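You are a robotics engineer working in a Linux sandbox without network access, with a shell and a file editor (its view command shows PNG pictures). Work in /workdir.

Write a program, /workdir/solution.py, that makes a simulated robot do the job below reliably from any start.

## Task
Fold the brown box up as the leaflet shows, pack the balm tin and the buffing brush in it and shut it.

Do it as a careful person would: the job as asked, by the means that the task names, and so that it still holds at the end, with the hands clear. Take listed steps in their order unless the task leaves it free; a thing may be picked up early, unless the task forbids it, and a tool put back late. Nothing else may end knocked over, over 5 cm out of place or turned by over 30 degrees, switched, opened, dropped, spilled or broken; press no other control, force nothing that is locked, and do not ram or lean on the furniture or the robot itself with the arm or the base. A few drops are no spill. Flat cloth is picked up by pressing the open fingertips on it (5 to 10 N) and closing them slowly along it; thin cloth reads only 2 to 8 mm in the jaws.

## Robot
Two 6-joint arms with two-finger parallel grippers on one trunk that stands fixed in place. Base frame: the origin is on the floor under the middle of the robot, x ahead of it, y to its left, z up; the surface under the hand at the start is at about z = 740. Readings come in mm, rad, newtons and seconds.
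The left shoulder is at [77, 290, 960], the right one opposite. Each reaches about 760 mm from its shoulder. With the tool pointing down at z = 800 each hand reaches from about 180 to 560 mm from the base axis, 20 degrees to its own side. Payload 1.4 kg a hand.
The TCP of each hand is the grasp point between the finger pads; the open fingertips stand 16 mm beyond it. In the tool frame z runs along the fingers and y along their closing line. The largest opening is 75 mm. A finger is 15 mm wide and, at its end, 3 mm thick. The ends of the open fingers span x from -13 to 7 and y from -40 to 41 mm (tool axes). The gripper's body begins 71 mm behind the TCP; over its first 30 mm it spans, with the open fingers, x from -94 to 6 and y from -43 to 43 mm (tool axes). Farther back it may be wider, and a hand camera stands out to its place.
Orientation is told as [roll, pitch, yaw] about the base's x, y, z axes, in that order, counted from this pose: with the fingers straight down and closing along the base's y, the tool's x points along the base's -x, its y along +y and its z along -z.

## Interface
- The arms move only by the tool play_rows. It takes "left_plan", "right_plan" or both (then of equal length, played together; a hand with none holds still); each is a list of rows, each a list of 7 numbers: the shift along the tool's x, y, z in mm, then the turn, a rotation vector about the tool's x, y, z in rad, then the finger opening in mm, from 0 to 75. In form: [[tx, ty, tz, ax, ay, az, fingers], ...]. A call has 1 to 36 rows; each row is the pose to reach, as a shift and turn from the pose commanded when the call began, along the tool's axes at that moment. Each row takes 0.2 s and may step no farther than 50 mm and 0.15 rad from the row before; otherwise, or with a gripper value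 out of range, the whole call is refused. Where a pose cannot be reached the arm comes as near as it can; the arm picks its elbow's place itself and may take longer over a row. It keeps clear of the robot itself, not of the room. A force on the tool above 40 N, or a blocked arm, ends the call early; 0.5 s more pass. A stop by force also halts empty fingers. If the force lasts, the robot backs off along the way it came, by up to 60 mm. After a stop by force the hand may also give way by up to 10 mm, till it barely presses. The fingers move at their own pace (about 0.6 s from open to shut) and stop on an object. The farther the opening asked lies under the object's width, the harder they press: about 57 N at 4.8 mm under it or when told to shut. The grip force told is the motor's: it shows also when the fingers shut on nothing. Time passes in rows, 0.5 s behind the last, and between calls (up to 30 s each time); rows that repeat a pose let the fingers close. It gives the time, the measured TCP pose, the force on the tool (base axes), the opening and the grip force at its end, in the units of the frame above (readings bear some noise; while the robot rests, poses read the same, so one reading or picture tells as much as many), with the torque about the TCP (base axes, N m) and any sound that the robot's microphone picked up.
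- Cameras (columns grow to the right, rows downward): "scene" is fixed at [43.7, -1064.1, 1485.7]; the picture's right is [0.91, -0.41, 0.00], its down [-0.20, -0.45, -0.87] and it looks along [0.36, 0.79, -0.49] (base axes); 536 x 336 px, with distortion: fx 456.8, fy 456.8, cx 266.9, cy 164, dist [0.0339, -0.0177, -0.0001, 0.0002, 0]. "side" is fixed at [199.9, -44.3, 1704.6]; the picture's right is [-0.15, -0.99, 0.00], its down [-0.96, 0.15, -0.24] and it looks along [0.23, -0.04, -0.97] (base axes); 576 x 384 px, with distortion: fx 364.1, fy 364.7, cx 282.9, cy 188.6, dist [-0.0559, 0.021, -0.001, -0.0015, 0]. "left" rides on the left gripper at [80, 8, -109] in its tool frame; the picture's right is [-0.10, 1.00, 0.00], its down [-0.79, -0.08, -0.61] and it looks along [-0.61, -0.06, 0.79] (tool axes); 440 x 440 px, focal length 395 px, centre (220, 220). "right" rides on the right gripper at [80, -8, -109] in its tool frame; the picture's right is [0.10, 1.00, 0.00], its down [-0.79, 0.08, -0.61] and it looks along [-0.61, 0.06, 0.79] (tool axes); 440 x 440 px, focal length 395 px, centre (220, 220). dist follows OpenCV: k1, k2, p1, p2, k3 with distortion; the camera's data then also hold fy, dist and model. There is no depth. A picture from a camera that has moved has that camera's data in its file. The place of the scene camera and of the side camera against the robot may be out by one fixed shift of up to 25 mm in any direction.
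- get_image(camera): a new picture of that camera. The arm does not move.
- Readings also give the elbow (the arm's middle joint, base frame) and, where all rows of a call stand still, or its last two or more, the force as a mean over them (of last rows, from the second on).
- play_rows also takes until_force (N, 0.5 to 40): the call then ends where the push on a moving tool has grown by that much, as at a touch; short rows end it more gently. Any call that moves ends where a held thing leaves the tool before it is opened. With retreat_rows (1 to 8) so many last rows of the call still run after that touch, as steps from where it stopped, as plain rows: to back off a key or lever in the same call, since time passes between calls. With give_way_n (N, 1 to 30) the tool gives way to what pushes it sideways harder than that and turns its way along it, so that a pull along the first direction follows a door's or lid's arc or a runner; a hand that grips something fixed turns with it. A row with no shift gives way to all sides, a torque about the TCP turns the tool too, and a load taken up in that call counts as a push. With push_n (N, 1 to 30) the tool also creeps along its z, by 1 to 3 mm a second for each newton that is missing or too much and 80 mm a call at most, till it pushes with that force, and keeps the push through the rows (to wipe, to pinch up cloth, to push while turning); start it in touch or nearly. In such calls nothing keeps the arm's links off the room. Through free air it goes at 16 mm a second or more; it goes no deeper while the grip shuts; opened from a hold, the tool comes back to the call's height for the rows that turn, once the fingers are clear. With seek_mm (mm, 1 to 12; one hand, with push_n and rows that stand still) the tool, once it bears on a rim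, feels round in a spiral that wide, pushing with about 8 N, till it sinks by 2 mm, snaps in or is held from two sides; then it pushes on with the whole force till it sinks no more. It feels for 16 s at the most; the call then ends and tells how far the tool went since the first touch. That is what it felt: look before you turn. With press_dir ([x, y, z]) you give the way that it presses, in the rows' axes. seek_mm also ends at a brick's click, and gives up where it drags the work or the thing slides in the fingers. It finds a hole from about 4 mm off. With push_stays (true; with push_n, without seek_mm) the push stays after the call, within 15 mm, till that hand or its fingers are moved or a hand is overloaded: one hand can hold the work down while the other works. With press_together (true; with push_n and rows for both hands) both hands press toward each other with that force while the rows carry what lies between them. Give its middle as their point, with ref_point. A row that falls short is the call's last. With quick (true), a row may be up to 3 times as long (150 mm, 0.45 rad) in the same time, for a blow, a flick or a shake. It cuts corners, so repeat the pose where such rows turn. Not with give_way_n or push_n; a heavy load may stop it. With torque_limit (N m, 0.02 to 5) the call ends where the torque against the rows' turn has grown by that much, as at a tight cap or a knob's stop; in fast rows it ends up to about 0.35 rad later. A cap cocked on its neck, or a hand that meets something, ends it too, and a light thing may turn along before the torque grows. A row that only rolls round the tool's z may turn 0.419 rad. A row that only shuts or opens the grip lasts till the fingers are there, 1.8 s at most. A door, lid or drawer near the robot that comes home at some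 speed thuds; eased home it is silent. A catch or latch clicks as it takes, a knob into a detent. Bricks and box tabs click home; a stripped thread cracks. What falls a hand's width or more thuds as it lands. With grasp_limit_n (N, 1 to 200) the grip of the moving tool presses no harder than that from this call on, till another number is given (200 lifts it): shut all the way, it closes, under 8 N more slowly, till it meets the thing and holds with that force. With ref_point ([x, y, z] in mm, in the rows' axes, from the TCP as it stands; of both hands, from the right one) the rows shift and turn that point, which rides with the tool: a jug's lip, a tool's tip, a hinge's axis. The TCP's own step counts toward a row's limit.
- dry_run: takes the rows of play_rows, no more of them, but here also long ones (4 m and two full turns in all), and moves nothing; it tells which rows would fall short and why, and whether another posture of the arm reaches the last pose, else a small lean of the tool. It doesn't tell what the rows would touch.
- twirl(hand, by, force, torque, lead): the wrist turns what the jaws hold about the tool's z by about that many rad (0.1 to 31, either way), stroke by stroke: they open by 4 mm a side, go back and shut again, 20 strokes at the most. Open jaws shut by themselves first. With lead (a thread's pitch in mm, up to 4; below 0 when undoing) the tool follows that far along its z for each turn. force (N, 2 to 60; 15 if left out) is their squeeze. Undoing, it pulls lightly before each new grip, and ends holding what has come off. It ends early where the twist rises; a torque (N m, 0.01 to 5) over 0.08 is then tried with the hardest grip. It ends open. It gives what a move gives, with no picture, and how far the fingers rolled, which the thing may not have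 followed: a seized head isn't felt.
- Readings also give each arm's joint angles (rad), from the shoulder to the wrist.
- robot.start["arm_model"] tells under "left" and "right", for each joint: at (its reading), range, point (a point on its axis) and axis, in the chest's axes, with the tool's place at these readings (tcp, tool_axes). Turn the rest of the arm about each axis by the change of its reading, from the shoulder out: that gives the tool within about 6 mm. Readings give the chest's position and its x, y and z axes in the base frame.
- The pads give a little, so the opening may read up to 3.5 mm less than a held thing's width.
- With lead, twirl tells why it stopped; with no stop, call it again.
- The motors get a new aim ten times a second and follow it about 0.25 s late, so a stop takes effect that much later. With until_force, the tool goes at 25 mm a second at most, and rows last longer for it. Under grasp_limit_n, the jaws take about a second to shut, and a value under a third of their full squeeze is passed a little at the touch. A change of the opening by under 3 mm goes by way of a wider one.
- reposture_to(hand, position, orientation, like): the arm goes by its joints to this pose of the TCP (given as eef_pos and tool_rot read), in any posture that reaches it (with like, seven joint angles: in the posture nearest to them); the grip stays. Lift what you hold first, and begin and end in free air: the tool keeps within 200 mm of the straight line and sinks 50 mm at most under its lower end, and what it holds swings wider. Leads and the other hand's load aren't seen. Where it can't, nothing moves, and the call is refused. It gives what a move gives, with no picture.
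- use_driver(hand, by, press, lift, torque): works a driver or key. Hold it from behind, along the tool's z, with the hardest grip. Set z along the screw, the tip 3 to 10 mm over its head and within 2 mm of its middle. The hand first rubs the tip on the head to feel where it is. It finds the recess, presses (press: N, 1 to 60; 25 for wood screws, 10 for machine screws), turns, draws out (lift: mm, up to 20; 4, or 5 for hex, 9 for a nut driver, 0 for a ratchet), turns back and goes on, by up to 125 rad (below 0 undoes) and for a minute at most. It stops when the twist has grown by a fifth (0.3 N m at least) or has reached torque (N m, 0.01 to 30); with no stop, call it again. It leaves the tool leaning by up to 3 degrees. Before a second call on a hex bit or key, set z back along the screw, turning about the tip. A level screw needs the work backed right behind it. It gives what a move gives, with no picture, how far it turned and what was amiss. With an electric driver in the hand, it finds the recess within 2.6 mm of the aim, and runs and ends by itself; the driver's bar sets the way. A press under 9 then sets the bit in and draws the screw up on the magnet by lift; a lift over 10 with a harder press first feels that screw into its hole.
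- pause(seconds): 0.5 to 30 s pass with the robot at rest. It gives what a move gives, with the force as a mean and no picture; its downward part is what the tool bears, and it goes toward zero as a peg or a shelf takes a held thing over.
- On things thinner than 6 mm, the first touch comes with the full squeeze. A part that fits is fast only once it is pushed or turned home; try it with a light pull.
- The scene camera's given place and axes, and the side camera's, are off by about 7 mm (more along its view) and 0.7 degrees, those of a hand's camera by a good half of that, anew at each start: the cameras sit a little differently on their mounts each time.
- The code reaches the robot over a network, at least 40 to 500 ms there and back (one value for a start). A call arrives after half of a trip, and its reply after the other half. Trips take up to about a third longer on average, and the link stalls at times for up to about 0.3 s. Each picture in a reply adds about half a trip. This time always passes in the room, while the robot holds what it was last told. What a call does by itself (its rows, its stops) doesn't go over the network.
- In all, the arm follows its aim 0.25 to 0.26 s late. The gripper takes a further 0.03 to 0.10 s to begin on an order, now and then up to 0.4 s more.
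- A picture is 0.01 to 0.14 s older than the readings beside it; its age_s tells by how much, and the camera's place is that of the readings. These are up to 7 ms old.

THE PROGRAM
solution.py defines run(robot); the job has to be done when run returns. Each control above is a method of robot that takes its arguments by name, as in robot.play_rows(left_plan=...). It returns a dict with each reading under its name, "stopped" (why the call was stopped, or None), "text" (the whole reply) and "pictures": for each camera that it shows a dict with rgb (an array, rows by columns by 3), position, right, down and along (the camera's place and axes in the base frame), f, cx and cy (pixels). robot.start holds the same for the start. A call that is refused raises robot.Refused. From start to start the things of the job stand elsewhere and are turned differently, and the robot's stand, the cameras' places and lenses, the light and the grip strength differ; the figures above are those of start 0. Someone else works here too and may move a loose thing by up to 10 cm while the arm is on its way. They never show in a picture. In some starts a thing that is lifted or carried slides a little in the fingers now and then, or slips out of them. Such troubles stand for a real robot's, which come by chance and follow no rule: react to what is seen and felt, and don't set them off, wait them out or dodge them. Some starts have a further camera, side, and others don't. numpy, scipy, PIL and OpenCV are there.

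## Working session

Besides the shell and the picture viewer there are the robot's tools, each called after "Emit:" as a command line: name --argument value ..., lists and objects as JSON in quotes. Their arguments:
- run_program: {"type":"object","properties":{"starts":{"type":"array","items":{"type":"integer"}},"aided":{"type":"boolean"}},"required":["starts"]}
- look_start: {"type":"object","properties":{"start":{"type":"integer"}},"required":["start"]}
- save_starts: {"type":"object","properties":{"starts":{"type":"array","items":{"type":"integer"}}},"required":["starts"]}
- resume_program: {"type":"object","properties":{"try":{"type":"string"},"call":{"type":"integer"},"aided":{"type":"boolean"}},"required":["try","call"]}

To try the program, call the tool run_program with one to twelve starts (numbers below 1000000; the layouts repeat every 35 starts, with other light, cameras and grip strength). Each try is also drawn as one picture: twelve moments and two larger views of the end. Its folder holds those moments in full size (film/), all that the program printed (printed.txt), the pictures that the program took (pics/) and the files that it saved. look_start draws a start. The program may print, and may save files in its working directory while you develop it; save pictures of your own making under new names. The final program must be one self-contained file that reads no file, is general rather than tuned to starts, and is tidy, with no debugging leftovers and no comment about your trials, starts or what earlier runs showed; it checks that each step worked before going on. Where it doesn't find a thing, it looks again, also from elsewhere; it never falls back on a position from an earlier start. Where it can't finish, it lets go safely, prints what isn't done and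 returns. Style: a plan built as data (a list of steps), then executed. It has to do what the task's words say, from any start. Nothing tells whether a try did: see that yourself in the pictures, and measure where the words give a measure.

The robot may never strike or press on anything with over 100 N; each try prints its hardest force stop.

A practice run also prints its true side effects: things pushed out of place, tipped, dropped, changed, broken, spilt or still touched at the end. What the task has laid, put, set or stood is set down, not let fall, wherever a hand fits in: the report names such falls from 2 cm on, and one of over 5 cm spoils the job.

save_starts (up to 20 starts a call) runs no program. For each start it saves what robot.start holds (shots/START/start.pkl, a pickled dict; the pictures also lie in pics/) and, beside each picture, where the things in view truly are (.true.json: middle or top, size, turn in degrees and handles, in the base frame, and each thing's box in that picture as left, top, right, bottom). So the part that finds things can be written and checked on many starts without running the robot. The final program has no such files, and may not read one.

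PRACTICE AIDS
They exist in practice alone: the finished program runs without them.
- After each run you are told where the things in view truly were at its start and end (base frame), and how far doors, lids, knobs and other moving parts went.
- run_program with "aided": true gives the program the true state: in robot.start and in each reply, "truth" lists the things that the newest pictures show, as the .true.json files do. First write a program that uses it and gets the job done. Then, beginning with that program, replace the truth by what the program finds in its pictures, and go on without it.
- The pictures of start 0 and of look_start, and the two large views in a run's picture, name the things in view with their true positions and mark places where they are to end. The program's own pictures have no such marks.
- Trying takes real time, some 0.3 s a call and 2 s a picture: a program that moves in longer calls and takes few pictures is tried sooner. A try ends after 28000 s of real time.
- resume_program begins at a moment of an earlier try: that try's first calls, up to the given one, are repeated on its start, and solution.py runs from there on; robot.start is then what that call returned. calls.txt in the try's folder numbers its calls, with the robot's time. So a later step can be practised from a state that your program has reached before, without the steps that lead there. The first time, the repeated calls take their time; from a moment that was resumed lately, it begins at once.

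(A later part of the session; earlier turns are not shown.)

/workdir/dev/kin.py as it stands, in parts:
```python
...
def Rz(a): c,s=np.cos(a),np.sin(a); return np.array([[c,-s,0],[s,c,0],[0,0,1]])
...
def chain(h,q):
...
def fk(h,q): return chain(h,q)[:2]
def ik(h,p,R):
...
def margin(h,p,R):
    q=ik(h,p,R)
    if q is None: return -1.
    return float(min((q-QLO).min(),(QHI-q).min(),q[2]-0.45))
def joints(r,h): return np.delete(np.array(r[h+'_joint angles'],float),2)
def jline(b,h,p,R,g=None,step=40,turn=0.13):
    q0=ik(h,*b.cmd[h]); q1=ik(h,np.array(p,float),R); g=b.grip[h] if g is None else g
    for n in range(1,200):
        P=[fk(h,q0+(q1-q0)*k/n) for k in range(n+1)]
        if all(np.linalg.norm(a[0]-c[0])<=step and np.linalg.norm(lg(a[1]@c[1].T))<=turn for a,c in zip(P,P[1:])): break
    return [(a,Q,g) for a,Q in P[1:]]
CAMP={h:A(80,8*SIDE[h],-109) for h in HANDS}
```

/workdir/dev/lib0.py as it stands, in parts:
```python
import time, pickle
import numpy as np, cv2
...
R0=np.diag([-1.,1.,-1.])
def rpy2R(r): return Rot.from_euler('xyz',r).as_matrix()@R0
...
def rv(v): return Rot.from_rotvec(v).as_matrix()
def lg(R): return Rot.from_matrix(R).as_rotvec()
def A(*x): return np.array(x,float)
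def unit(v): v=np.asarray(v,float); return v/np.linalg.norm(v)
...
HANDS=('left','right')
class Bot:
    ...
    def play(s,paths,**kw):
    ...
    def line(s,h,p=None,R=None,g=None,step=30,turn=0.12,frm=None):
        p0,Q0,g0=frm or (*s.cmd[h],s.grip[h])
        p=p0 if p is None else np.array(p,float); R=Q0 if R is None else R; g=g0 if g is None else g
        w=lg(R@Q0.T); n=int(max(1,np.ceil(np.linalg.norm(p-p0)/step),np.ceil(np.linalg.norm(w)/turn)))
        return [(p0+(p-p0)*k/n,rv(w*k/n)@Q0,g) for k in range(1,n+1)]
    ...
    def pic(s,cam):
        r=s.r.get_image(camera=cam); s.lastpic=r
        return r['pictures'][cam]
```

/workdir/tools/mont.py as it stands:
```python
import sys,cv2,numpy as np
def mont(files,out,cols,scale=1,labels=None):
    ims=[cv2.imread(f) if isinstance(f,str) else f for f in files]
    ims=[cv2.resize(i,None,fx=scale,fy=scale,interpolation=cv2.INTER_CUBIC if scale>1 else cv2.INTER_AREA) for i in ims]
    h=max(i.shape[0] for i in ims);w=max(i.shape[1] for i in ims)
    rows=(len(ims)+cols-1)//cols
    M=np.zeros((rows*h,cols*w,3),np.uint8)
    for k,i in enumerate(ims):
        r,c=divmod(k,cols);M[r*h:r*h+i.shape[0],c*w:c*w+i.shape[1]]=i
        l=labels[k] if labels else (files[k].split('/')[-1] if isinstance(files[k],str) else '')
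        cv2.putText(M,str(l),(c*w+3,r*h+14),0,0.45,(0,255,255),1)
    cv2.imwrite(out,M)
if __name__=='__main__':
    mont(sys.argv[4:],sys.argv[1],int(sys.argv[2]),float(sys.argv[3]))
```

Emit:
run_program --starts '[0]' --aided true

```text
start 0: the program ran to its end; ended at 166 s after 138 calls; force stops 0; side effects: none; picture: runs/004_start0/film.png
truly, at the start (base frame, mm): brown box middle [440.0, -101.0, 741.0], turned -148.0 degrees; balm tin middle [366.0, 123.0, 752.0], turned 37.0 degrees; brown box inside top [441.0, -103.0, 743.0], turned -148.0 degrees; buffing brush middle [637.0, 54.0, 754.0], turned 19.0 degrees; brown box right side middle [344.0, -161.0, 741.0], turned to 0.0 degrees (shut 90.0, open 0.0); brown box right front ear middle [294.0, -81.0, 741.0], turned to -0.0 degrees (shut 90.0, open 0.0); brown box inner wall middle [364.0, 19.0, 741.0], turned to 0.0 degrees (shut 90.0, open 0.0); brown box wall top middle [377.0, -1.0, 741.0], turned to -0.0 degrees (shut 90.0, open 0.0); brown box right back ear middle [394.0, -240.0, 741.0], turned to 0.0 degrees (shut 90.0, open 0.0); brown box front wall middle [391.0, -22.0, 741.0], turned to -0.0 degrees (shut 90.0, open 0.0); brown box left front ear middle [485.0, 39.0, 741.0], turned to -0.0 degrees (shut 90.0, open 0.0); brown box back wall middle [490.0, -180.0, 741.0], turned to -0.0 degrees (shut 90.0, open 0.0); brown box right lid wing middle [450.0, -312.0, 741.0], turned to 0.0 degrees (shut 90.0, open 0.0); brown box lid middle [536.0, -255.0, 741.0], turned to 0.0 degrees (shut 90.0, open 0.0); brown box left side middle [536.0, -41.0, 741.0], turned to 0.0 degrees (shut 90.0, open 0.0); brown box left back ear middle [585.0, -120.0, 741.0],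 turned to 0.0 degrees (shut 90.0, open 0.0)
truly, at the end (base frame, mm): brown box middle [440.0, -101.0, 741.0], turned -148.0 degrees; balm tin middle [366.0, 123.0, 752.0], turned 37.0 degrees; brown box inside top [441.0, -103.0, 743.0], turned -148.0 degrees; buffing brush middle [637.0, 54.0, 754.0], turned 19.0 degrees; brown box right back ear middle [394.0, -240.0, 741.0], turned to 0.0 degrees (shut 90.0, open 0.0); brown box right lid wing middle [450.0, -312.0, 741.0], turned to 0.0 degrees (shut 90.0, open 0.0); brown box right side middle [344.0, -161.0, 741.0], turned to 0.0 degrees (shut 90.0, open 0.0); buckle tab middle [380.0, -666.0, 755.0], turned -90.0 degrees; strap rest middle [380.0, -668.0, 746.0], turned -90.0 degrees; brown box lid middle [536.0, -255.0, 741.0], turned to 0.0 degrees (shut 90.0, open 0.0); brown box right front ear middle [294.0, -81.0, 741.0], turned to -0.0 degrees (shut 90.0, open 0.0); brown box back wall middle [490.0, -180.0, 741.0], turned to -0.0 degrees (shut 90.0, open 0.0); brown box lid flap middle [581.0, -326.0, 741.0], turned to 0.0 degrees (shut 90.0, open 0.0)
truly, parts that move: brown box right side turns from 90 (shut) to 0 (open) degrees: 0 at the start, 0 to 0 on the way, 0 at the end; brown box right front ear turns from 90 (shut) to 0 (open) degrees: -0 at the start, -0 to -0 on the way, -0 at the end; brown box inner wall turns from 90 (shut) to 0 (open) degrees: 0 at the start, 0 to 0 on the way, 0 at the end; brown box wall top turns from 90 (shut) to 0 (open) degrees: -0 at the start, -0 to -0 on the way, -0 at the end; brown box right back ear turns from 90 (shut) to 0 (open) degrees: 0 at the start, 0 to 0 on the way, 0 at the end; brown box front wall turns from 90 (shut) to 0 (open) degrees: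 -0 at the start, -0 to -0 on the way, -0 at the end; brown box left front ear turns from 90 (shut) to 0 (open) degrees: -0 at the start, -0 to -0 on the way, -0 at the end; brown box back wall turns from 90 (shut) to 0 (open) degrees: -0 at the start, -0 to -0 on the way, -0 at the end
1.4 [250.5 399.7 979.9]
2.9 [ 250.6 -398.4  979.7]
```

```bash
cd /workdir; ls runs/004_start0; python3 tools/mont.py v/a.png 8 0.5 $(ls runs/004_start0/pics/*_{left,right}.png | grep -v 000_)
```

```text
calls.txt
data.pkl
film
film.png
pics
printed.txt
solution.py
```

View /workdir/v/a.png

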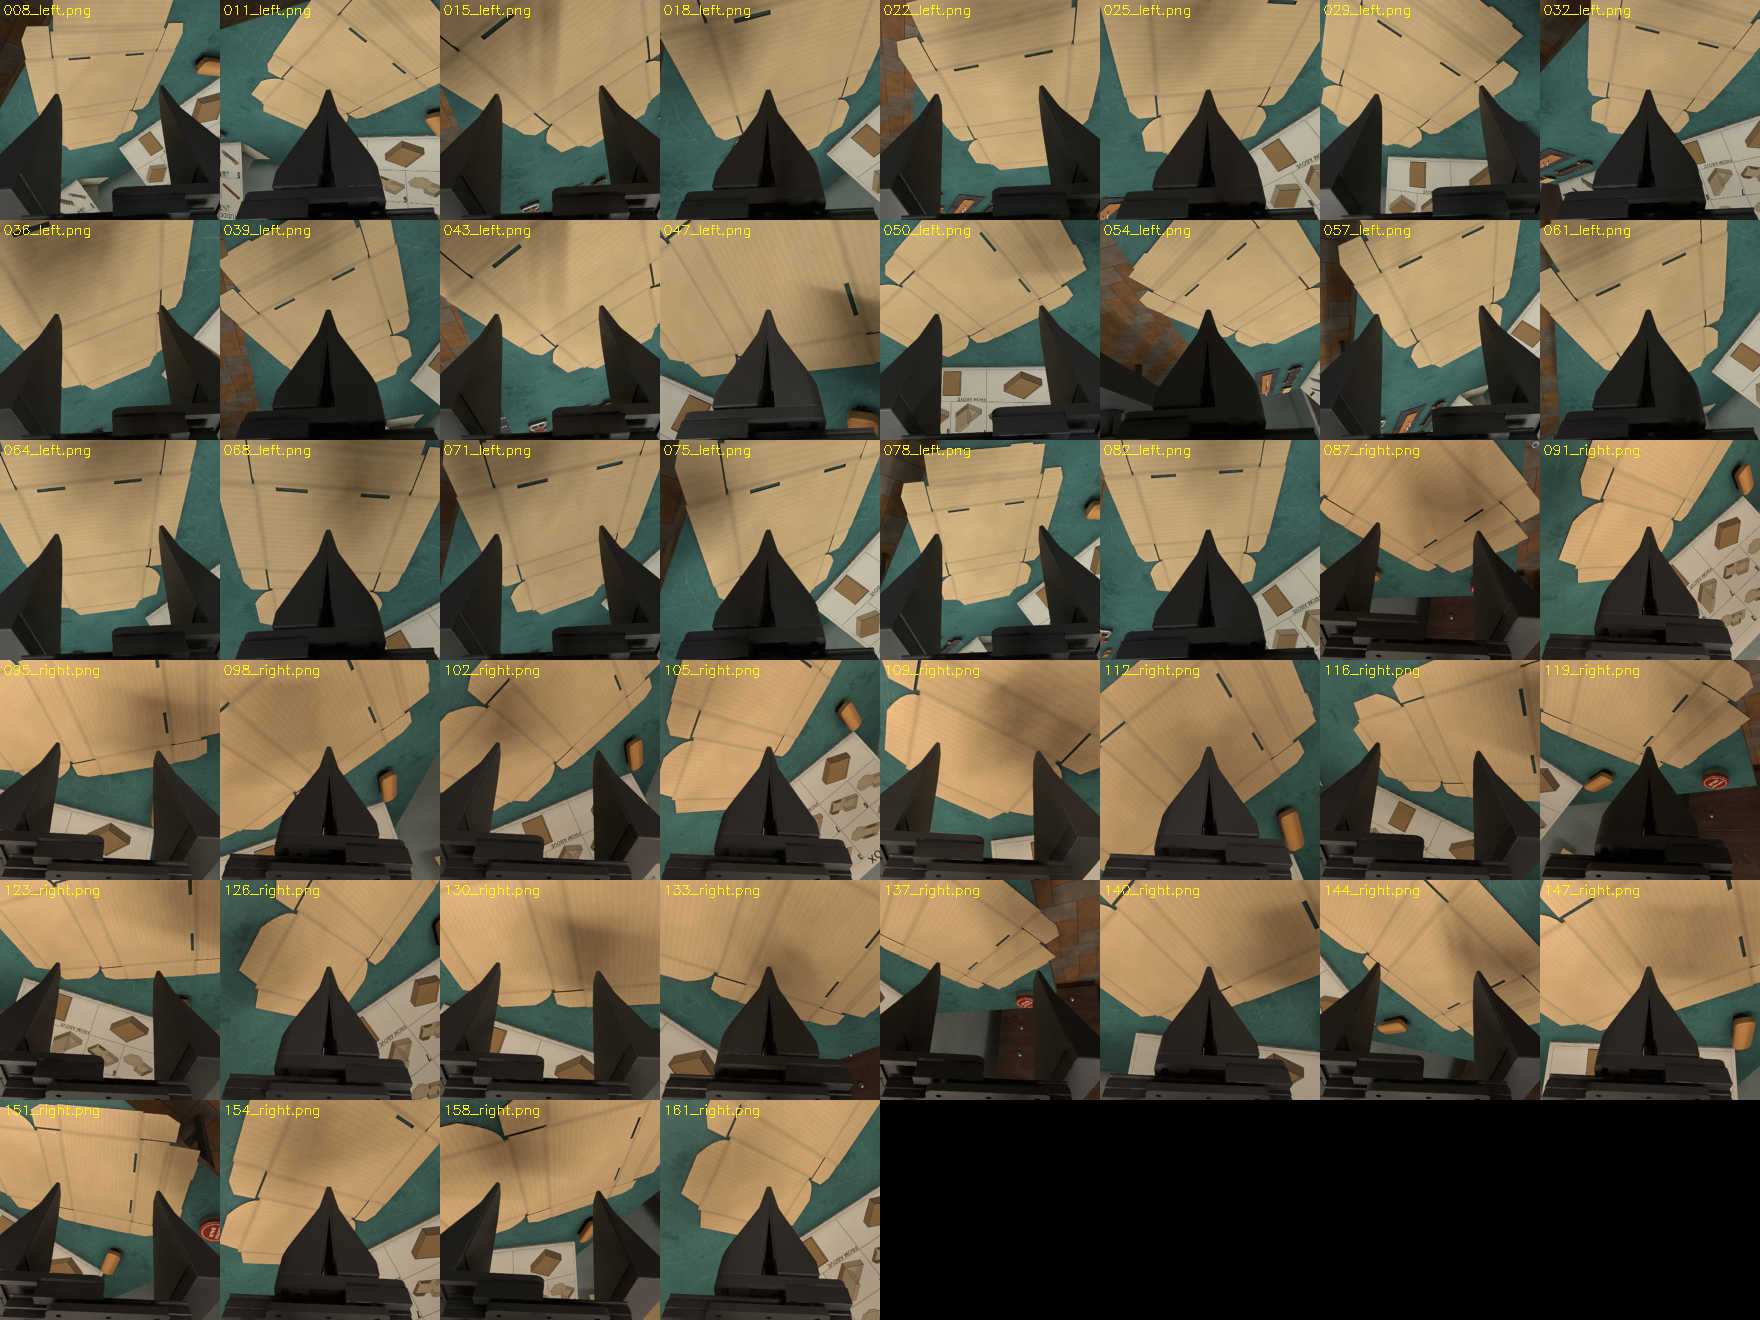

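```bash
cd /workdir; cat > dev/cam.py <<'E'
class Cam:
    def __init__(s,pic):
        s.rgb=pic['rgb']; s.p=np.array(pic['position'],float)
        s.R=Rot.from_matrix(np.c_[pic['right'],pic['down'],pic['along']]).as_matrix()
        s.f=A(pic['f'],pic.get('fy',pic['f'])); s.c=A(pic['cx'],pic['cy']); s.dist=np.array(pic.get('dist',np.zeros(5)),float)
    def moved(s,p,R):
        c=copy.copy(s); c.p,c.R=p,R; return c
    def distort(s,n):
        k1,k2,p1,p2,k3=s.dist; x,y=n[...,0],n[...,1]; r=np.minimum(x*x+y*y,2.); k=1+r*(k1+r*(k2+r*k3))
        return np.stack([x*k+2*p1*x*y+p2*(r+2*x*x),y*k+p1*(r+2*y*y)+2*p2*x*y],-1)
    def project(s,P):
        X=(np.asarray(P,float)-s.p)@s.R
        return s.distort(X[...,:2]/np.maximum(X[...,2:],1.))*s.f+s.c
    def rays(s,uv):
        d=(np.asarray(uv,float)-s.c)/s.f; n=d.copy()
        for _ in range(6): n=n+d-s.distort(n)
        return np.concatenate([n,np.ones_like(n[...,:1])],-1)@s.R.T
    def on_plane(s,uv,z):
        r=s.rays(uv); return s.p+r*((z-s.p[2])/r[...,2:])
    def sample(s,P,img=None):
        uv=s.project(P).astype(np.float32)
        return cv2.remap(s.rgb if img is None else img,uv[...,0],uv[...,1],cv2.INTER_LINEAR)
E
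sed -i 's/^import time, pickle/import time, pickle, copy/' dev/lib0.py
cat > dev/all.py <<'E'
import sys; sys.path.insert(0,'/workdir/tools')
for f in('lib0','kin','cam'): exec(open(f'/workdir/dev/{f}.py').read())
from mont import mont
np.set_printoptions(precision=2,suppress=True,linewidth=170)
E
cat > /tmp/t.py <<'E'
exec(open('dev/all.py').read())
D=pickle.load(open('runs/004_start0/data.pkl','rb'));T=D['truth']
c=A(*T['brown box']['centre']);c[2]=742.5;RB=Rz(np.radians(T['brown box']['yaw']))
X,Y=np.meshgrid(np.arange(-160,160,.5),np.arange(310,-190,-.5))
P=np.stack([X,Y,0*X],-1)@RB.T+c
ims=[Cam(D['data'][i]['pic']).sample(P)[...,::-1] for i in(1,22,25,45)]
mont(ims,'v/a.png',4,0.75)
E
python3 /tmp/t.py
```

```text
(no output)
```

View /workdir/v/a.png

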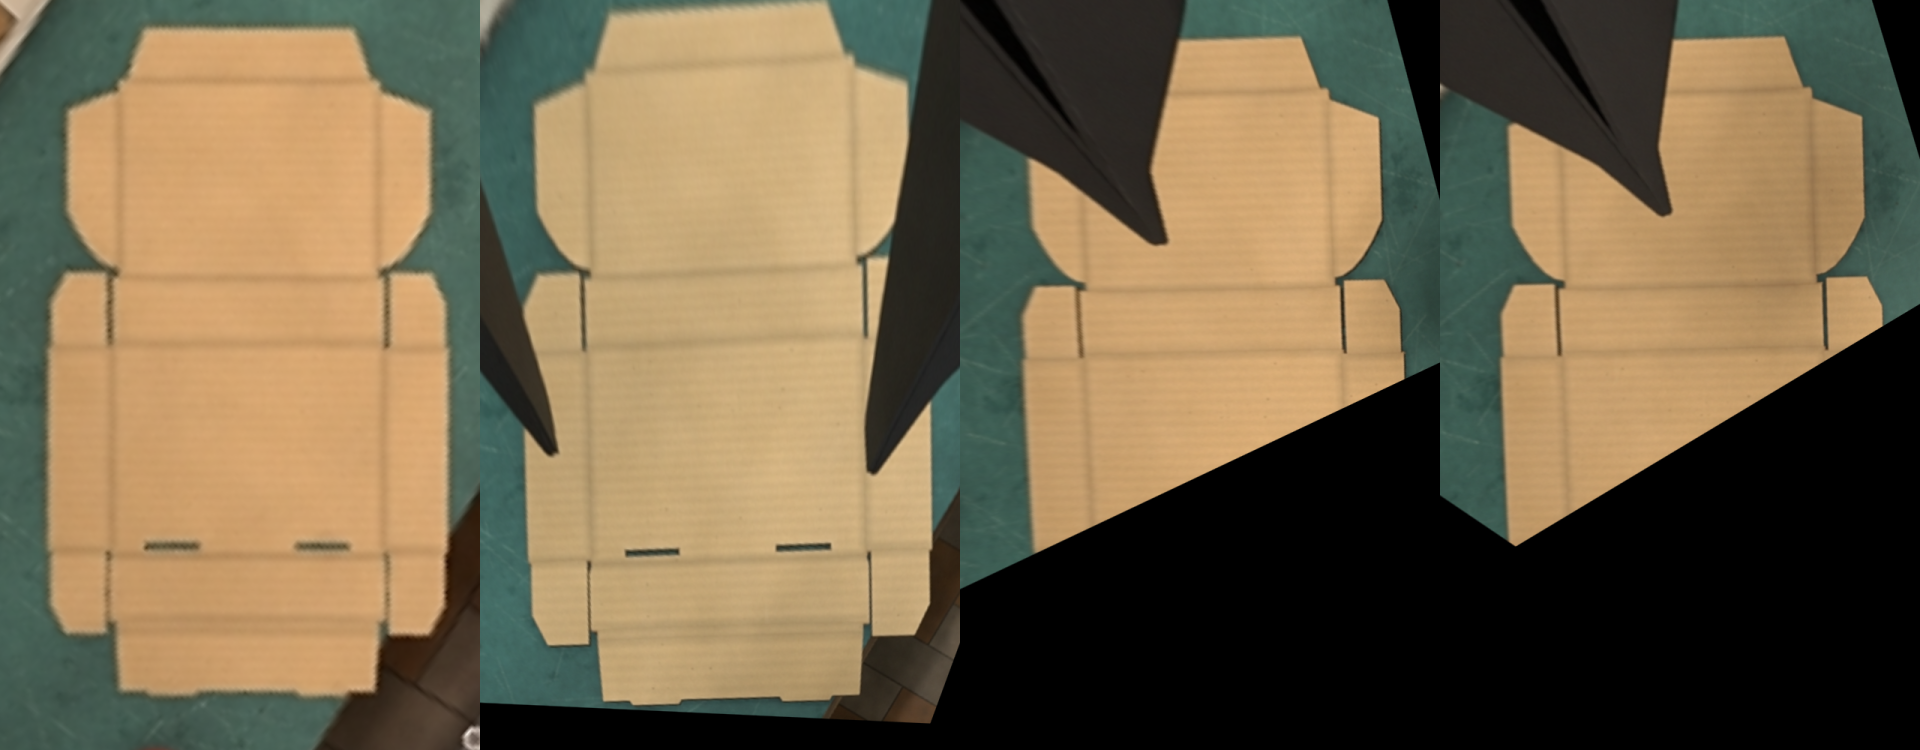

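```bash
cd /workdir; cat > dev/fit0.py <<'E'
from scipy.optimize import least_squares
from scipy.ndimage import map_coordinates
HALF=np.array([(0,-162.8),(33,-162.8),(34,-166),(66,-166),(67,-162.8),(86.5,-162.8),(88.5,-121.3),(88.5,-114.5),(91.5,-114.5),(91.5,-68),(94.5,-68),(94.5,-124),(123.5,-124),(133,-105),(133,-68),(135,-68),(135,68),(133,68),(133,103),(123.5,119),(94.5,119),(94.5,68),(91.5,68),(91.5,114.6),(87,114.6),(87,120),(100,126),(112,140),(123,160),(123,228),(87,241),(87,247.5),(84,247.5),(72,284),(0,284)],float)
SLOT=np.array([(32,-67),(32,-63),(68,-63),(68,-67),(32,-67)],float)
def segs(HALF,SLOT):
    S=[(a,b) for a,b in zip(HALF,HALF[1:])]+[(a,b) for a,b in zip(SLOT,SLOT[1:])]
    m=A(-1,1)
    return S+[(b*m,a*m) for a,b in S]
def samples(S,step=4):
    P=[];N=[];I=[];F=[]
    for k,(a,b) in enumerate(S):
        L=np.linalg.norm(b-a)
        if L<8: continue
        n=int((L-4)/step)+1; d=(b-a)/L
        for t in np.linspace(2.5,L-2.5,n): P.append(a+d*t);N.append((d[1],-d[0]));I.append(k);F.append(t/L)
    return np.array(P),np.array(N),np.array(I),np.array(F)
def find_edges(cam,P,T,Nn,reach,img):
    uv=cam.project(P); t=cam.project(P+T)-uv; t/=np.linalg.norm(t,axis=1)[:,None]
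    n=np.c_[t[:,1],-t[:,0]]; n*=np.sign(((cam.project(P+Nn)-uv)*n).sum(1))[:,None]
    k=np.arange(-reach-3,reach+3.1,.5)
    pts=uv[:,None]+k[None,:,None]*n[:,None]
    H,W=img.shape[:2]
    ok=(pts[...,0].min(1)>1)&(pts[...,0].max(1)<W-2)&(pts[...,1].min(1)>1)&(pts[...,1].max(1)<H-2)
    pf=pts.astype(np.float32)
    v=cv2.remap(img,pf[...,0],pf[...,1],cv2.INTER_LINEAR)
    r=v[...,0]
    g=(r[:,:-2]-r[:,2:])[:,5:-5]
    inn=v[:,:-12]; out=v[:,12:]
    good=(inn[...,0]>inn[...,1]*1.05)&(inn[...,0]>inn[...,2]*1.2)&(inn[...,0]>90)
    sc=g*good*np.exp(-.5*(k[6:-6]/(reach*.8))**2)
    j=np.clip(sc.argmax(1),1,g.shape[1]-2); i=np.arange(len(P))
    a,b,c=g[i,j-1],g[i,j],g[i,j+1]
    ok&=(sc[i,j]>8)&(b>=a)&(b>=c)
    o=out[i,j]
    ok&=~((o[:,1]<62)&(o[:,1]<o[:,0]*1.12))|(reach<4)&False
    off=k[6:-6][j]+.25*(a-c)/np.minimum(a-2*b+c,-1e-6)
    return uv+off[:,None]*n,n,ok
def fitcam(cam,S,c,RB,reaches=(22,14,8,4,3,2)):
    P,N,I,F=samples(S); P3=np.c_[P,0*P[:,0]]@RB.T+c; N3=np.c_[N,0*P[:,0]]@RB.T; T3=np.cross([0,0,1.],N3)
    img=cam.rgb.astype(np.float32); p0,Rc=cam.p,cam.R; x=np.zeros(6)
    mk=lambda x:cam.moved(p0+x[:3],rv(x[3:]/300)@Rc)
    for reach in reaches:
        e,n,ok=find_edges(mk(x),P3,T3,N3,reach,img)
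        f=lambda x:np.r_[((mk(x).project(P3[ok])-e[ok])*n[ok]).sum(1),x*reach/150]
        r=least_squares(f,x,loss='cauchy',f_scale=reach/5); x=r.x
    res=r.fun[:-6]
    return mk(x),dict(e=e[ok],n=n[ok],I=I[ok],F=F[ok],res=res,J=r.jac[:-6])
E
cat > /tmp/t.py <<'E'
exec(open('dev/all.py').read());exec(open('dev/fit0.py').read())
D=pickle.load(open('runs/004_start0/data.pkl','rb'));T=D['truth']
c=A(*T['brown box']['centre']);c[2]=742.5;RB=Rz(np.radians(T['brown box']['yaw']))
S=segs(HALF,SLOT)
cams=[Cam(d['pic']) for d in D['data']]; nom=list(cams)
V=np.r_[HALF,SLOT]
for it in range(4):
    out=[fitcam(cm,S,c,RB,(22,14,8,4,3,2) if it==0 else (4,3,2)) for cm in cams]; cams=[o[0] for o in out]
    # offsets per segment
    nS=len(S)//2; rows=[];rhs=[]
    for cm,o in out[2:]:
        X=((cm.on_plane(o['e'],c[2])-c)@RB)[:,:2]; dist=np.linalg.norm(cm.on_plane(o['e'],c[2])-cm.p,axis=1)
        for x,i,f,r,dd in zip(X,o['I'],o['F'],o['res'],dist):
            if abs(r)>2.5: continue
            if i>=nS: i-=nS; x=x*A(-1,1); f=1-f
            a=i if i<len(HALF)-1 else i+1
            d=unit(V[a+1]-V[a]); n=A(d[1],-d[0]); row=np.zeros(V.shape); row[a]=n*(1-f); row[a+1]=n*f
            w=300/dd/np.sqrt(1+r*r); rows.append(w*row.ravel()); rhs.append(w*n@(x-V[a]))
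    M=np.r_[np.array(rows),np.eye(V.size)*.5]; dv=np.linalg.lstsq(M,np.r_[rhs,np.zeros(V.size)],rcond=None)[0].reshape(V.shape)
    V=V+dv; V[0,0]=0; V[len(HALF)-1,0]=0
    S=segs(V[:len(HALF)],V[len(HALF):])
    print(it,np.median([np.median(abs(o['res'])) for _,o in out]))
print(np.round(V,1).tolist())
print([(len(o['res']),round(float(np.median(abs(o['res']))),2)) for _,o in out])
X,Y=np.meshgrid(np.arange(-150,150,.3),np.arange(300,-180,-.3))
P=np.stack([X,Y,0*X],-1)@RB.T+c
ims=np.array([cm.sample(P) for cm in cams[2:]]).astype(np.float32); w=(ims[...,1]>55)[...,None]*1.
m=((ims*w).sum(0)/(w.sum(0)+1e-3)).astype(np.uint8)[...,::-1].copy()
cv2.imwrite('v/a.png',np.rot90(m))
pickle.dump((V,cams),open('/tmp/cams.pkl','wb'))
E
python3 /tmp/t.py
```

```text
0 0.15005146496486854
1 0.09257103132641839
2 0.08102522993078144
3 0.07650431662543503
[[0.0, -162.8], [33.0, -162.8], [34.0, -165.8], [66.0, -165.8], [67.0, -162.8], [86.1, -162.7], [88.9, -121.3], [88.5, -114.5], [93.3, -114.5], [92.4, -68.0], [94.8, -68.0], [94.8, -124.5], [122.8, -124.5], [133.0, -103.9], [132.7, -68.0], [134.8, -68.0], [135.0, 68.0], [132.9, 68.0], [133.2, 99.0], [123.1, 119.4], [94.8, 119.5], [94.7, 68.0], [91.8, 68.0], [91.9, 114.6], [87.0, 114.6], [87.0, 120.1], [99.7, 125.5], [111.1, 138.6], [122.6, 159.7], [122.6, 229.0], [87.5, 242.4], [87.0, 247.5], [83.3, 247.3], [70.9, 284.1], [0.0, 284.1], [32.0, -67.0], [32.0, -62.9], [68.0, -62.9], [68.0, -67.2], [32.0, -67.2]]
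[(303, 0.1), (399, 0.08), (277, 0.08), (290, 0.08), (163, 0.07), (170, 0.09), (237, 0.08), (198, 0.08), (273, 0.07), (286, 0.07), (139, 0.07), (269, 0.07), (164, 0.08), (90, 0.09), (282, 0.07), (275, 0.09), (273, 0.07), (244, 0.08), (227, 0.07), (219, 0.07), (214, 0.07), (182, 0.07), (319, 0.07), (284, 0.07), (182, 0.09), (189, 0.08), (150, 0.07), (140, 0.08), (199, 0.09), (182, 0.1), (101, 0.07), (153, 0.06), (217, 0.08), (168, 0.08), (172, 0.07), (166, 0.07), (93, 0.07), (118, 0.1), (196, 0.1), (115, 0.09), (193, 0.09), (125, 0.09), (248, 0.09), (190, 0.09), (167, 0.09), (168, 0.07)]
```

View /workdir/v/a.png

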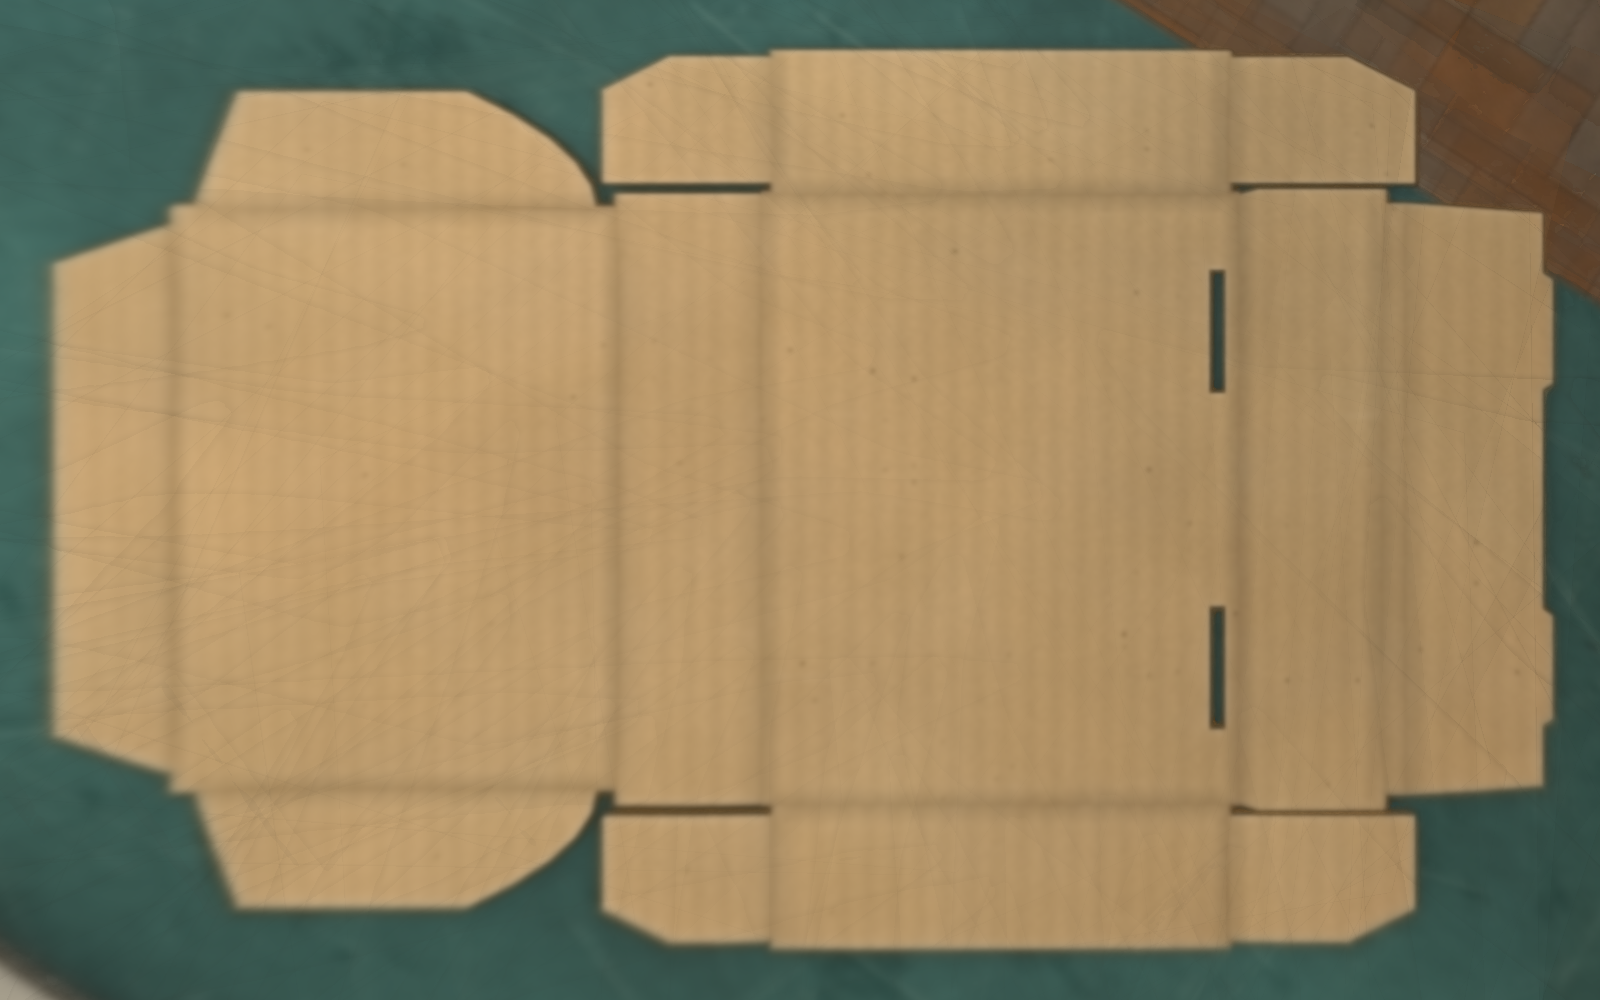

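```bash
cd /workdir; cat >> dev/kin.py <<'E'
def gravity(h,q):
    p,R,pts,ax=chain(h,q)
    masses=[(1.5,(pts[1]+pts[2])/2,1),(1.0,(pts[2]+pts[3])/2,2),(0.45,(pts[3]+pts[4])/2,3),(0.4,pts[4],4),(0.8,p+R@A(-35,0,-95),5)]
    t=np.zeros(6)
    for m,c,k in masses:
        for j in range(k+1): t[j]+=ax[j]@np.cross(c-pts[j],A(0,0,-9.81*m))/1000
    return t
E
cat > /tmp/t.py <<'E'
exec(open('dev/all.py').read());exec(open('dev/fit0.py').read())
D=pickle.load(open('runs/004_start0/data.pkl','rb'));V,cams=pickle.load(open('/tmp/cams.pkl','rb'))
for i in(0,1): n=Cam(D['data'][i]['pic']);print(cams[i].p-n.p,np.degrees(lg(cams[i].R@n.R.T)))
for h in HANDS:
    L=[(d,cm) for d,cm in zip(D['data'],cams) if d['cam']==h]
    Q=np.array([ik(h,np.array(d['r'][h+'_eef_pos']),rpy2R(d['r'][h+'_tool_rot'])) for d,_ in L])
    Qj=np.array([joints(d['r'],h) for d,_ in L]); Qc=np.array([ik(h,*d['cmd']) for d,_ in L])
    print('Q-Qj',(Q-Qj).std(0)*1000)
    print('cmd-read mrad\n',((Qc-Q)*1000).round(0)[:8], '\n',((Qc-Q)*1000).mean(0),((Qc-Q)*1000).std(0))
    print('pos err',np.array([d['r'][h+'_eef_pos']-d['cmd'][0] for d,_ in L]).std(0))
    nomc=[Cam(d['pic']) for d,_ in L]
    M=[(fk(h,q)[1].T@(n.p-fk(h,q)[0]),fk(h,q)[1].T@n.R) for q,n in zip(Q,nomc)]
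    mp=np.mean([m[0] for m in M],0);mR=Rot.from_matrix([m[1] for m in M]).mean().as_matrix();print(mp,np.std([m[0] for m in M],0))
    G=np.array([gravity(h,q) for q in Q]); sg=np.sign(np.diff(Qc,axis=0,prepend=Qc[:1]))
    def res(x,mode):
        out=[]
        for q,g,s,(d,cm) in zip(Q,G,sg,L):
            dq=x[:6]/1000
            if mode>=1: dq=dq+x[12:18]*g/1000
            if mode>=2: dq=dq+x[18:24]*np.tanh(g/0.05)/1000
            if mode>=3: dq=dq+x[24:30]*s/1000
            p,R=fk(h,q+dq)
            cp=p+R@(mp+x[6:9]);cR=R@rv(x[9:12]/1000)@mR
            if mode>=4:
                cp=rv(x[33:36]/1000)@(cp-A(400,0,740))+A(400,0,740)+x[30:33];cR=rv(x[33:36]/1000)@cR
            out.append(np.r_[(cm.p+cm.R[:,2]*300)-(cp+cR[:,2]*300),lg(cm.R@cR.T)*300])
        return np.array(out)
    print('raw',np.sqrt((res(np.zeros(36),0)**2).mean(0)))
    for mode in range(5):
        r=least_squares(lambda x:np.r_[res(x,mode).ravel(),x*.02],np.zeros(36),loss='soft_l1')
        print(h,mode,np.sqrt((res(r.x,mode)**2).mean(0)),'\n',r.x.reshape(-1,6)[:2+mode].round(1).tolist())
E
python3 /tmp/t.py
```

```text
[ 0.71  6.69 11.89] [ 0.32  0.72 -0.21]
[-5.46 12.94 10.32] [-0.07 -0.08  0.16]
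Q-Qj [0.72 1.1  1.85 1.3  0.74 0.95]
cmd-read mrad
 [[  1.   6.  14. -28.  13.   8.]
 [ -0.  -1.   4.  -0. -10.   8.]
 [  2.   1.   7. -15.  12.  -6.]
 [  1.  -0.  10.   1.   8.   8.]
 [ -0.  -0.  -8.  12. -10.  -8.]
 [ -1.   1.  -3.  12.   7.  10.]
 [ -1.  -3.  -1.  -7. -10.   5.]
 [ -2.   3.  -8.   8.  10. -12.]] 
 [ 0.5   0.95  0.17 -1.38  0.78  1.95] [ 1.73  5.36 10.02 11.34  9.18  8.19]
pos err [1.64 1.6  1.88]
[  79.54    7.75 -108.51] [0.21 0.31 0.17]
raw [1.74 6.84 3.01 7.92 3.51 4.97]
left 0 [1.11 0.68 0.67 0.53 0.55 0.87] 
 [[4.2, 9.4, 0.5, 0.8, 22.0, -9.5], [3.3, 2.1, -3.1, 0.9, 0.1, 9.2]]
left 1 [1.04 0.71 0.62 0.41 0.32 0.85] 
 [[4.3, 5.6, -5.7, 4.3, 22.1, -9.4], [3.6, 1.9, -1.1, -0.0, 1.0, 9.2], [-0.0, 0.1, 0.3, 8.9, 15.5, -23.2]]
left 2 [1.03 0.71 0.62 0.41 0.33 0.84] 
 [[4.3, 2.6, -3.6, 3.0, 22.2, -9.3], [3.6, 1.9, -1.1, 0.0, 1.2, 9.0], [-0.0, 0.1, 0.6, 8.1, 17.7, -2.1], [-0.0, 2.6, -3.7, 1.5, -0.4, -2.6]]
left 3 [0.88 0.67 0.48 0.4  0.33 0.73] 
 [[3.2, 2.2, -8.8, 4.2, 20.9, -9.5], [3.6, 1.5, -1.4, -0.5, 0.4, 9.3], [-0.0, 0.3, 2.4, 8.0, 3.1, -1.5], [0.0, 2.2, -8.8, 0.1, 0.6, -3.9], [-0.5, -0.6, 0.1, -0.2, -2.2, -1.7]]
left 4 [0.66 0.6  0.27 0.3  0.29 0.57] 
 [[2.5, -3.5, -6.2, 6.7, 12.9, -7.0], [3.4, 2.9, -2.0, 2.1, -0.1, 6.7], [0.0, 0.6, 1.9, 6.2, -4.3, -1.4], [0.0, -3.5, -6.2, -0.1, 1.0, -3.1], [-0.2, -1.1, 0.2, -0.3, -1.9, -1.5], [1.2, 1.0, -2.7, 10.9, -6.0, -3.1]]
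Q-Qj [0.94 0.98 1.33 1.18 0.75 0.99]
cmd-read mrad
 [[  1.  -7.   4.  -4.  -6.  -7.]
 [ -0.  -2.   4. -12.  -9.  10.]
 [  3.   4.   8.  -5.  10.  -6.]
 [ -1.  -0.   4. -15. -11.  -5.]
 [  1.   4. -13.   7.  -8.  -5.]
 [  0.  -9.   7.  -8.  -6.  11.]
 [  5.   4.  -4.  10.  10.  16.]
 [  2. -15.  22. -18.  -9.  -4.]] 
 [ 1.59 -0.32 -0.23 -0.8  -1.35  0.26] [ 2.84  6.68  8.99 10.25  8.25  9.03]
pos err [1.24 1.54 1.27]
[  80.44   -8.22 -110.49] [0.22 0.39 0.21]
raw [7.15 2.8  6.54 6.89 3.37 6.59]
right 0 [0.68 0.81 0.84 0.72 0.64 0.68] 
 [[-11.2, -0.0, 12.3, -8.6, -17.9, 7.6], [4.6, 2.5, -9.3, -6.8, -2.2, 7.3]]
right 1 [0.58 0.84 0.81 0.61 0.52 0.67] 
 [[-11.6, -2.2, 4.0, -4.1, -19.0, 7.4], [4.9, 2.4, -8.0, -6.0, -2.3, 7.0], [0.0, 0.1, 0.7, 6.4, 7.4, 4.5]]
right 2 [0.56 0.8  0.79 0.56 0.56 0.67] 
 [[-11.6, -0.8, 2.2, -3.6, -18.8, 7.3], [4.9, 2.5, -8.0, -5.7, -2.7, 7.0], [0.0, 0.1, 0.6, 6.1, -8.7, -0.4], [0.0, -0.8, 2.2, 0.1, 3.1, 0.6]]
right 3 [0.55 0.72 0.56 0.52 0.48 0.46] 
 [[-11.6, -1.1, -6.6, -2.2, -18.5, 7.2], [5.4, 2.4, -8.3, -6.4, -4.2, 6.8], [0.0, 0.6, 3.4, -1.5, -6.2, 0.5], [-0.0, -1.1, -6.6, 2.7, 2.3, -0.6], [-1.5, -0.7, 1.8, 1.1, -1.2, -0.7]]
right 4 [0.3  0.6  0.23 0.31 0.24 0.46] 
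 [[-4.0, 0.1, -0.9, 5.3, -25.0, 10.6], [4.8, 2.0, -8.1, -6.7, -2.4, 10.3], [-0.0, 0.5, -0.2, 2.6, 5.8, -1.6], [-0.0, 0.1, -0.9, 2.7, 1.7, -2.4], [-1.4, -0.6, 0.5, 0.4, -0.8, -0.9], [2.1, -4.2, -1.7, -6.2, -8.0, -1.9]]
```

```bash
cd /workdir; cat > dev/e3.py <<'E'
def run(robot):
    b=Bot(robot); data=[]
    park={'left':A(250,400,980),'right':A(250,-400,980)}
    for h in HANDS:
        b.last=robot.reposture_to(hand=h,position=list(park[h]),orientation=[0,0,0]); b.cmd[h]=(park[h],R0)
    def shot(h):
        r=robot.pause(seconds=0.5)
        data.append(dict(cam=h,pic=b.pic(h),r={k:v for k,v in r.items() if k not in('truth','pictures')}))
    def go(h,p,R,g):
        print(margin(h,np.array(p,float),R)); r=b.play({h:jline(b,h,p,R,g)})
        if 'short' in r['text']: print(r['text'][-600:])
    go('right',[520,-180,900],rpy2R([0,-0.75,-0.05]),75); shot('right')
    go('right',[330,-200,900],rpy2R([0,-0.6,0.6]),75)
    R=rpy2R([0,-0.95,1.0]); p=A(370,-110,860)
    go('right',p,R,75)
    c=p+R@CAMP['right']+R@unit(A(-.45,0.05,.9))*250; print(c)
    for yaw,g in((1.0-np.pi/2,0),(1.0-np.pi/2,40),(1.0,40),(1.0,0),(1.0-np.pi,40)):
        go('left',c-A(0,0,25),rpy2R([0,0,yaw]),g); shot('right')
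    for g in(0,15,30,45,60,75):
        b.play({'left':b.line('left',g=g)*3}); shot('left')
    pickle.dump(dict(data=data),open('data.pkl','wb'))
E
cat dev/lib0.py dev/kin.py dev/e3.py > solution.py; cat > /tmp/t.py <<'E'
exec(open('dev/all.py').read())
R=rpy2R([0,-0.95,1.0]); p=A(370,-110,860)
c=p+R@CAMP['right']+R@unit(A(-.45,0.05,.9))*250; print(c,p+R@CAMP['right'],margin('right',p,R))
for yaw in(1-np.pi/2,1,1-np.pi): print(margin('left',c-A(0,0,25),rpy2R([0,0,yaw])),ik('left',c-A(0,0,25),rpy2R([0,0,yaw])))
E
python3 /tmp/t.py
```

```text
[426.49 -13.86 819.25] [ 303.68 -228.09  858.33] 0.5094819032566384
0.058550459622888795 [0.7  1.29 0.51 1.34 1.57 0.13]
0.4420179586267856 [0.62 0.97 1.14 1.03 1.57 1.62]
0.4525031349884634 [ 0.8   1.03  1.03  1.08  1.57 -1.34]
```

Emit:
run_program --starts '[0]'

```text
start 0: the program ran to its end; ended at 52 s after 40 calls; force stops 0; side effects: none; picture: runs/005_start0/film.png
truly, at the start (base frame, mm): brown box middle [440.0, -101.0, 741.0], turned -148.0 degrees; balm tin middle [366.0, 123.0, 752.0], turned 37.0 degrees; brown box inside top [441.0, -103.0, 743.0], turned -148.0 degrees; buffing brush middle [637.0, 54.0, 754.0], turned 19.0 degrees; brown box right side middle [344.0, -161.0, 741.0], turned to 0.0 degrees (shut 90.0, open 0.0); brown box right front ear middle [294.0, -81.0, 741.0], turned to -0.0 degrees (shut 90.0, open 0.0); brown box inner wall middle [364.0, 19.0, 741.0], turned to 0.0 degrees (shut 90.0, open 0.0); brown box wall top middle [377.0, -1.0, 741.0], turned to -0.0 degrees (shut 90.0, open 0.0); brown box right back ear middle [394.0, -240.0, 741.0], turned to 0.0 degrees (shut 90.0, open 0.0); brown box front wall middle [391.0, -22.0, 741.0], turned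 to -0.0 degrees (shut 90.0, open 0.0); brown box left front ear middle [485.0, 39.0, 741.0], turned to -0.0 degrees (shut 90.0, open 0.0); brown box back wall middle [490.0, -180.0, 741.0], turned to -0.0 degrees (shut 90.0, open 0.0); brown box right lid wing middle [450.0, -312.0, 741.0], turned to 0.0 degrees (shut 90.0, open 0.0); brown box lid middle [536.0, -255.0, 741.0], turned to 0.0 degrees (shut 90.0, open 0.0); brown box left side middle [536.0, -41.0, 741.0], turned to 0.0 degrees (shut 90.0, open 0.0); brown box left back ear middle [585.0, -120.0, 741.0], turned to 0.0 degrees (shut 90.0, open 0.0)
truly, at the end (base frame, mm): brown box middle [440.0, -101.0, 741.0], turned -148.0 degrees; balm tin middle [366.0, 123.0, 752.0], turned 37.0 degrees; brown box inside top [441.0, -103.0, 743.0], turned -148.0 degrees; buffing brush middle [637.0, 54.0, 754.0], turned 19.0 degrees; brown box front wall middle [391.0, -22.0, 741.0], turned to -0.0 degrees (shut 90.0, open 0.0); brown box wall top middle [377.0, -1.0, 741.0], turned to -0.0 degrees (shut 90.0, open 0.0); brown box inner wall middle [364.0, 19.0, 741.0], turned to 0.0 degrees (shut 90.0, open 0.0); brown box left front ear middle [485.0, 39.0, 741.0], turned to -0.0 degrees (shut 90.0, open 0.0); brown box left side middle [536.0, -41.0, 741.0], turned to 0.0 degrees (shut 90.0, open 0.0); brown box right side middle [344.0, -161.0, 741.0], turned to 0.0 degrees (shut 90.0, open 0.0); brown box right front ear middle [294.0, -81.0, 741.0], turned to -0.0 degrees (shut 90.0, open 0.0); brown box right back ear middle [394.0, -240.0, 741.0], turned to 0.0 degrees (shut 90.0, open 0.0); brown box back wall middle [490.0, -180.0, 741.0], turned to -0.0 degrees (shut 90.0, open 0.0); brown box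 left back ear middle [585.0, -120.0, 741.0], turned to 0.0 degrees (shut 90.0, open 0.0); brown box right lid wing middle [450.0, -312.0, 741.0], turned to 0.0 degrees (shut 90.0, open 0.0); brown box lid middle [536.0, -255.0, 741.0], turned to 0.0 degrees (shut 90.0, open 0.0)
truly, parts that move: brown box right side turns from 90 (shut) to 0 (open) degrees: 0 at the start, 0 to 0 on the way, 0 at the end; brown box right front ear turns from 90 (shut) to 0 (open) degrees: -0 at the start, -0 to -0 on the way, -0 at the end; brown box inner wall turns from 90 (shut) to 0 (open) degrees: 0 at the start, 0 to 0 on the way, 0 at the end; brown box wall top turns from 90 (shut) to 0 (open) degrees: -0 at the start, -0 to -0 on the way, -0 at the end; brown box right back ear turns from 90 (shut) to 0 (open) degrees: 0 at the start, 0 to 0 on the way, 0 at the end; brown box front wall turns from 90 (shut) to 0 (open) degrees: -0 at the start, -0 to -0 on the way, -0 at the end; brown box left front ear turns from 90 (shut) to 0 (open) degrees: -0 at the start, -0 to -0 on the way, -0 at the end; brown box back wall turns from 90 (shut) to 0 (open) degrees: -0 at the start, -0 to -0 on the way, -0 at the end
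1.2238597111141447
0.6283981533727192
0.5094819032566384
[426.49088619 -13.86357277 819.2527556 ]
0.058550459622888795
0.058550459622888795
0.4420179586267856
0.4420179586267856
0.4525031349884634
```

```bash
cd /workdir; python3 tools/mont.py v/a.png 3 1.3 $(ls runs/005_start0/pics/*_right.png | grep -v 000_)
```

```text
(no output)
```

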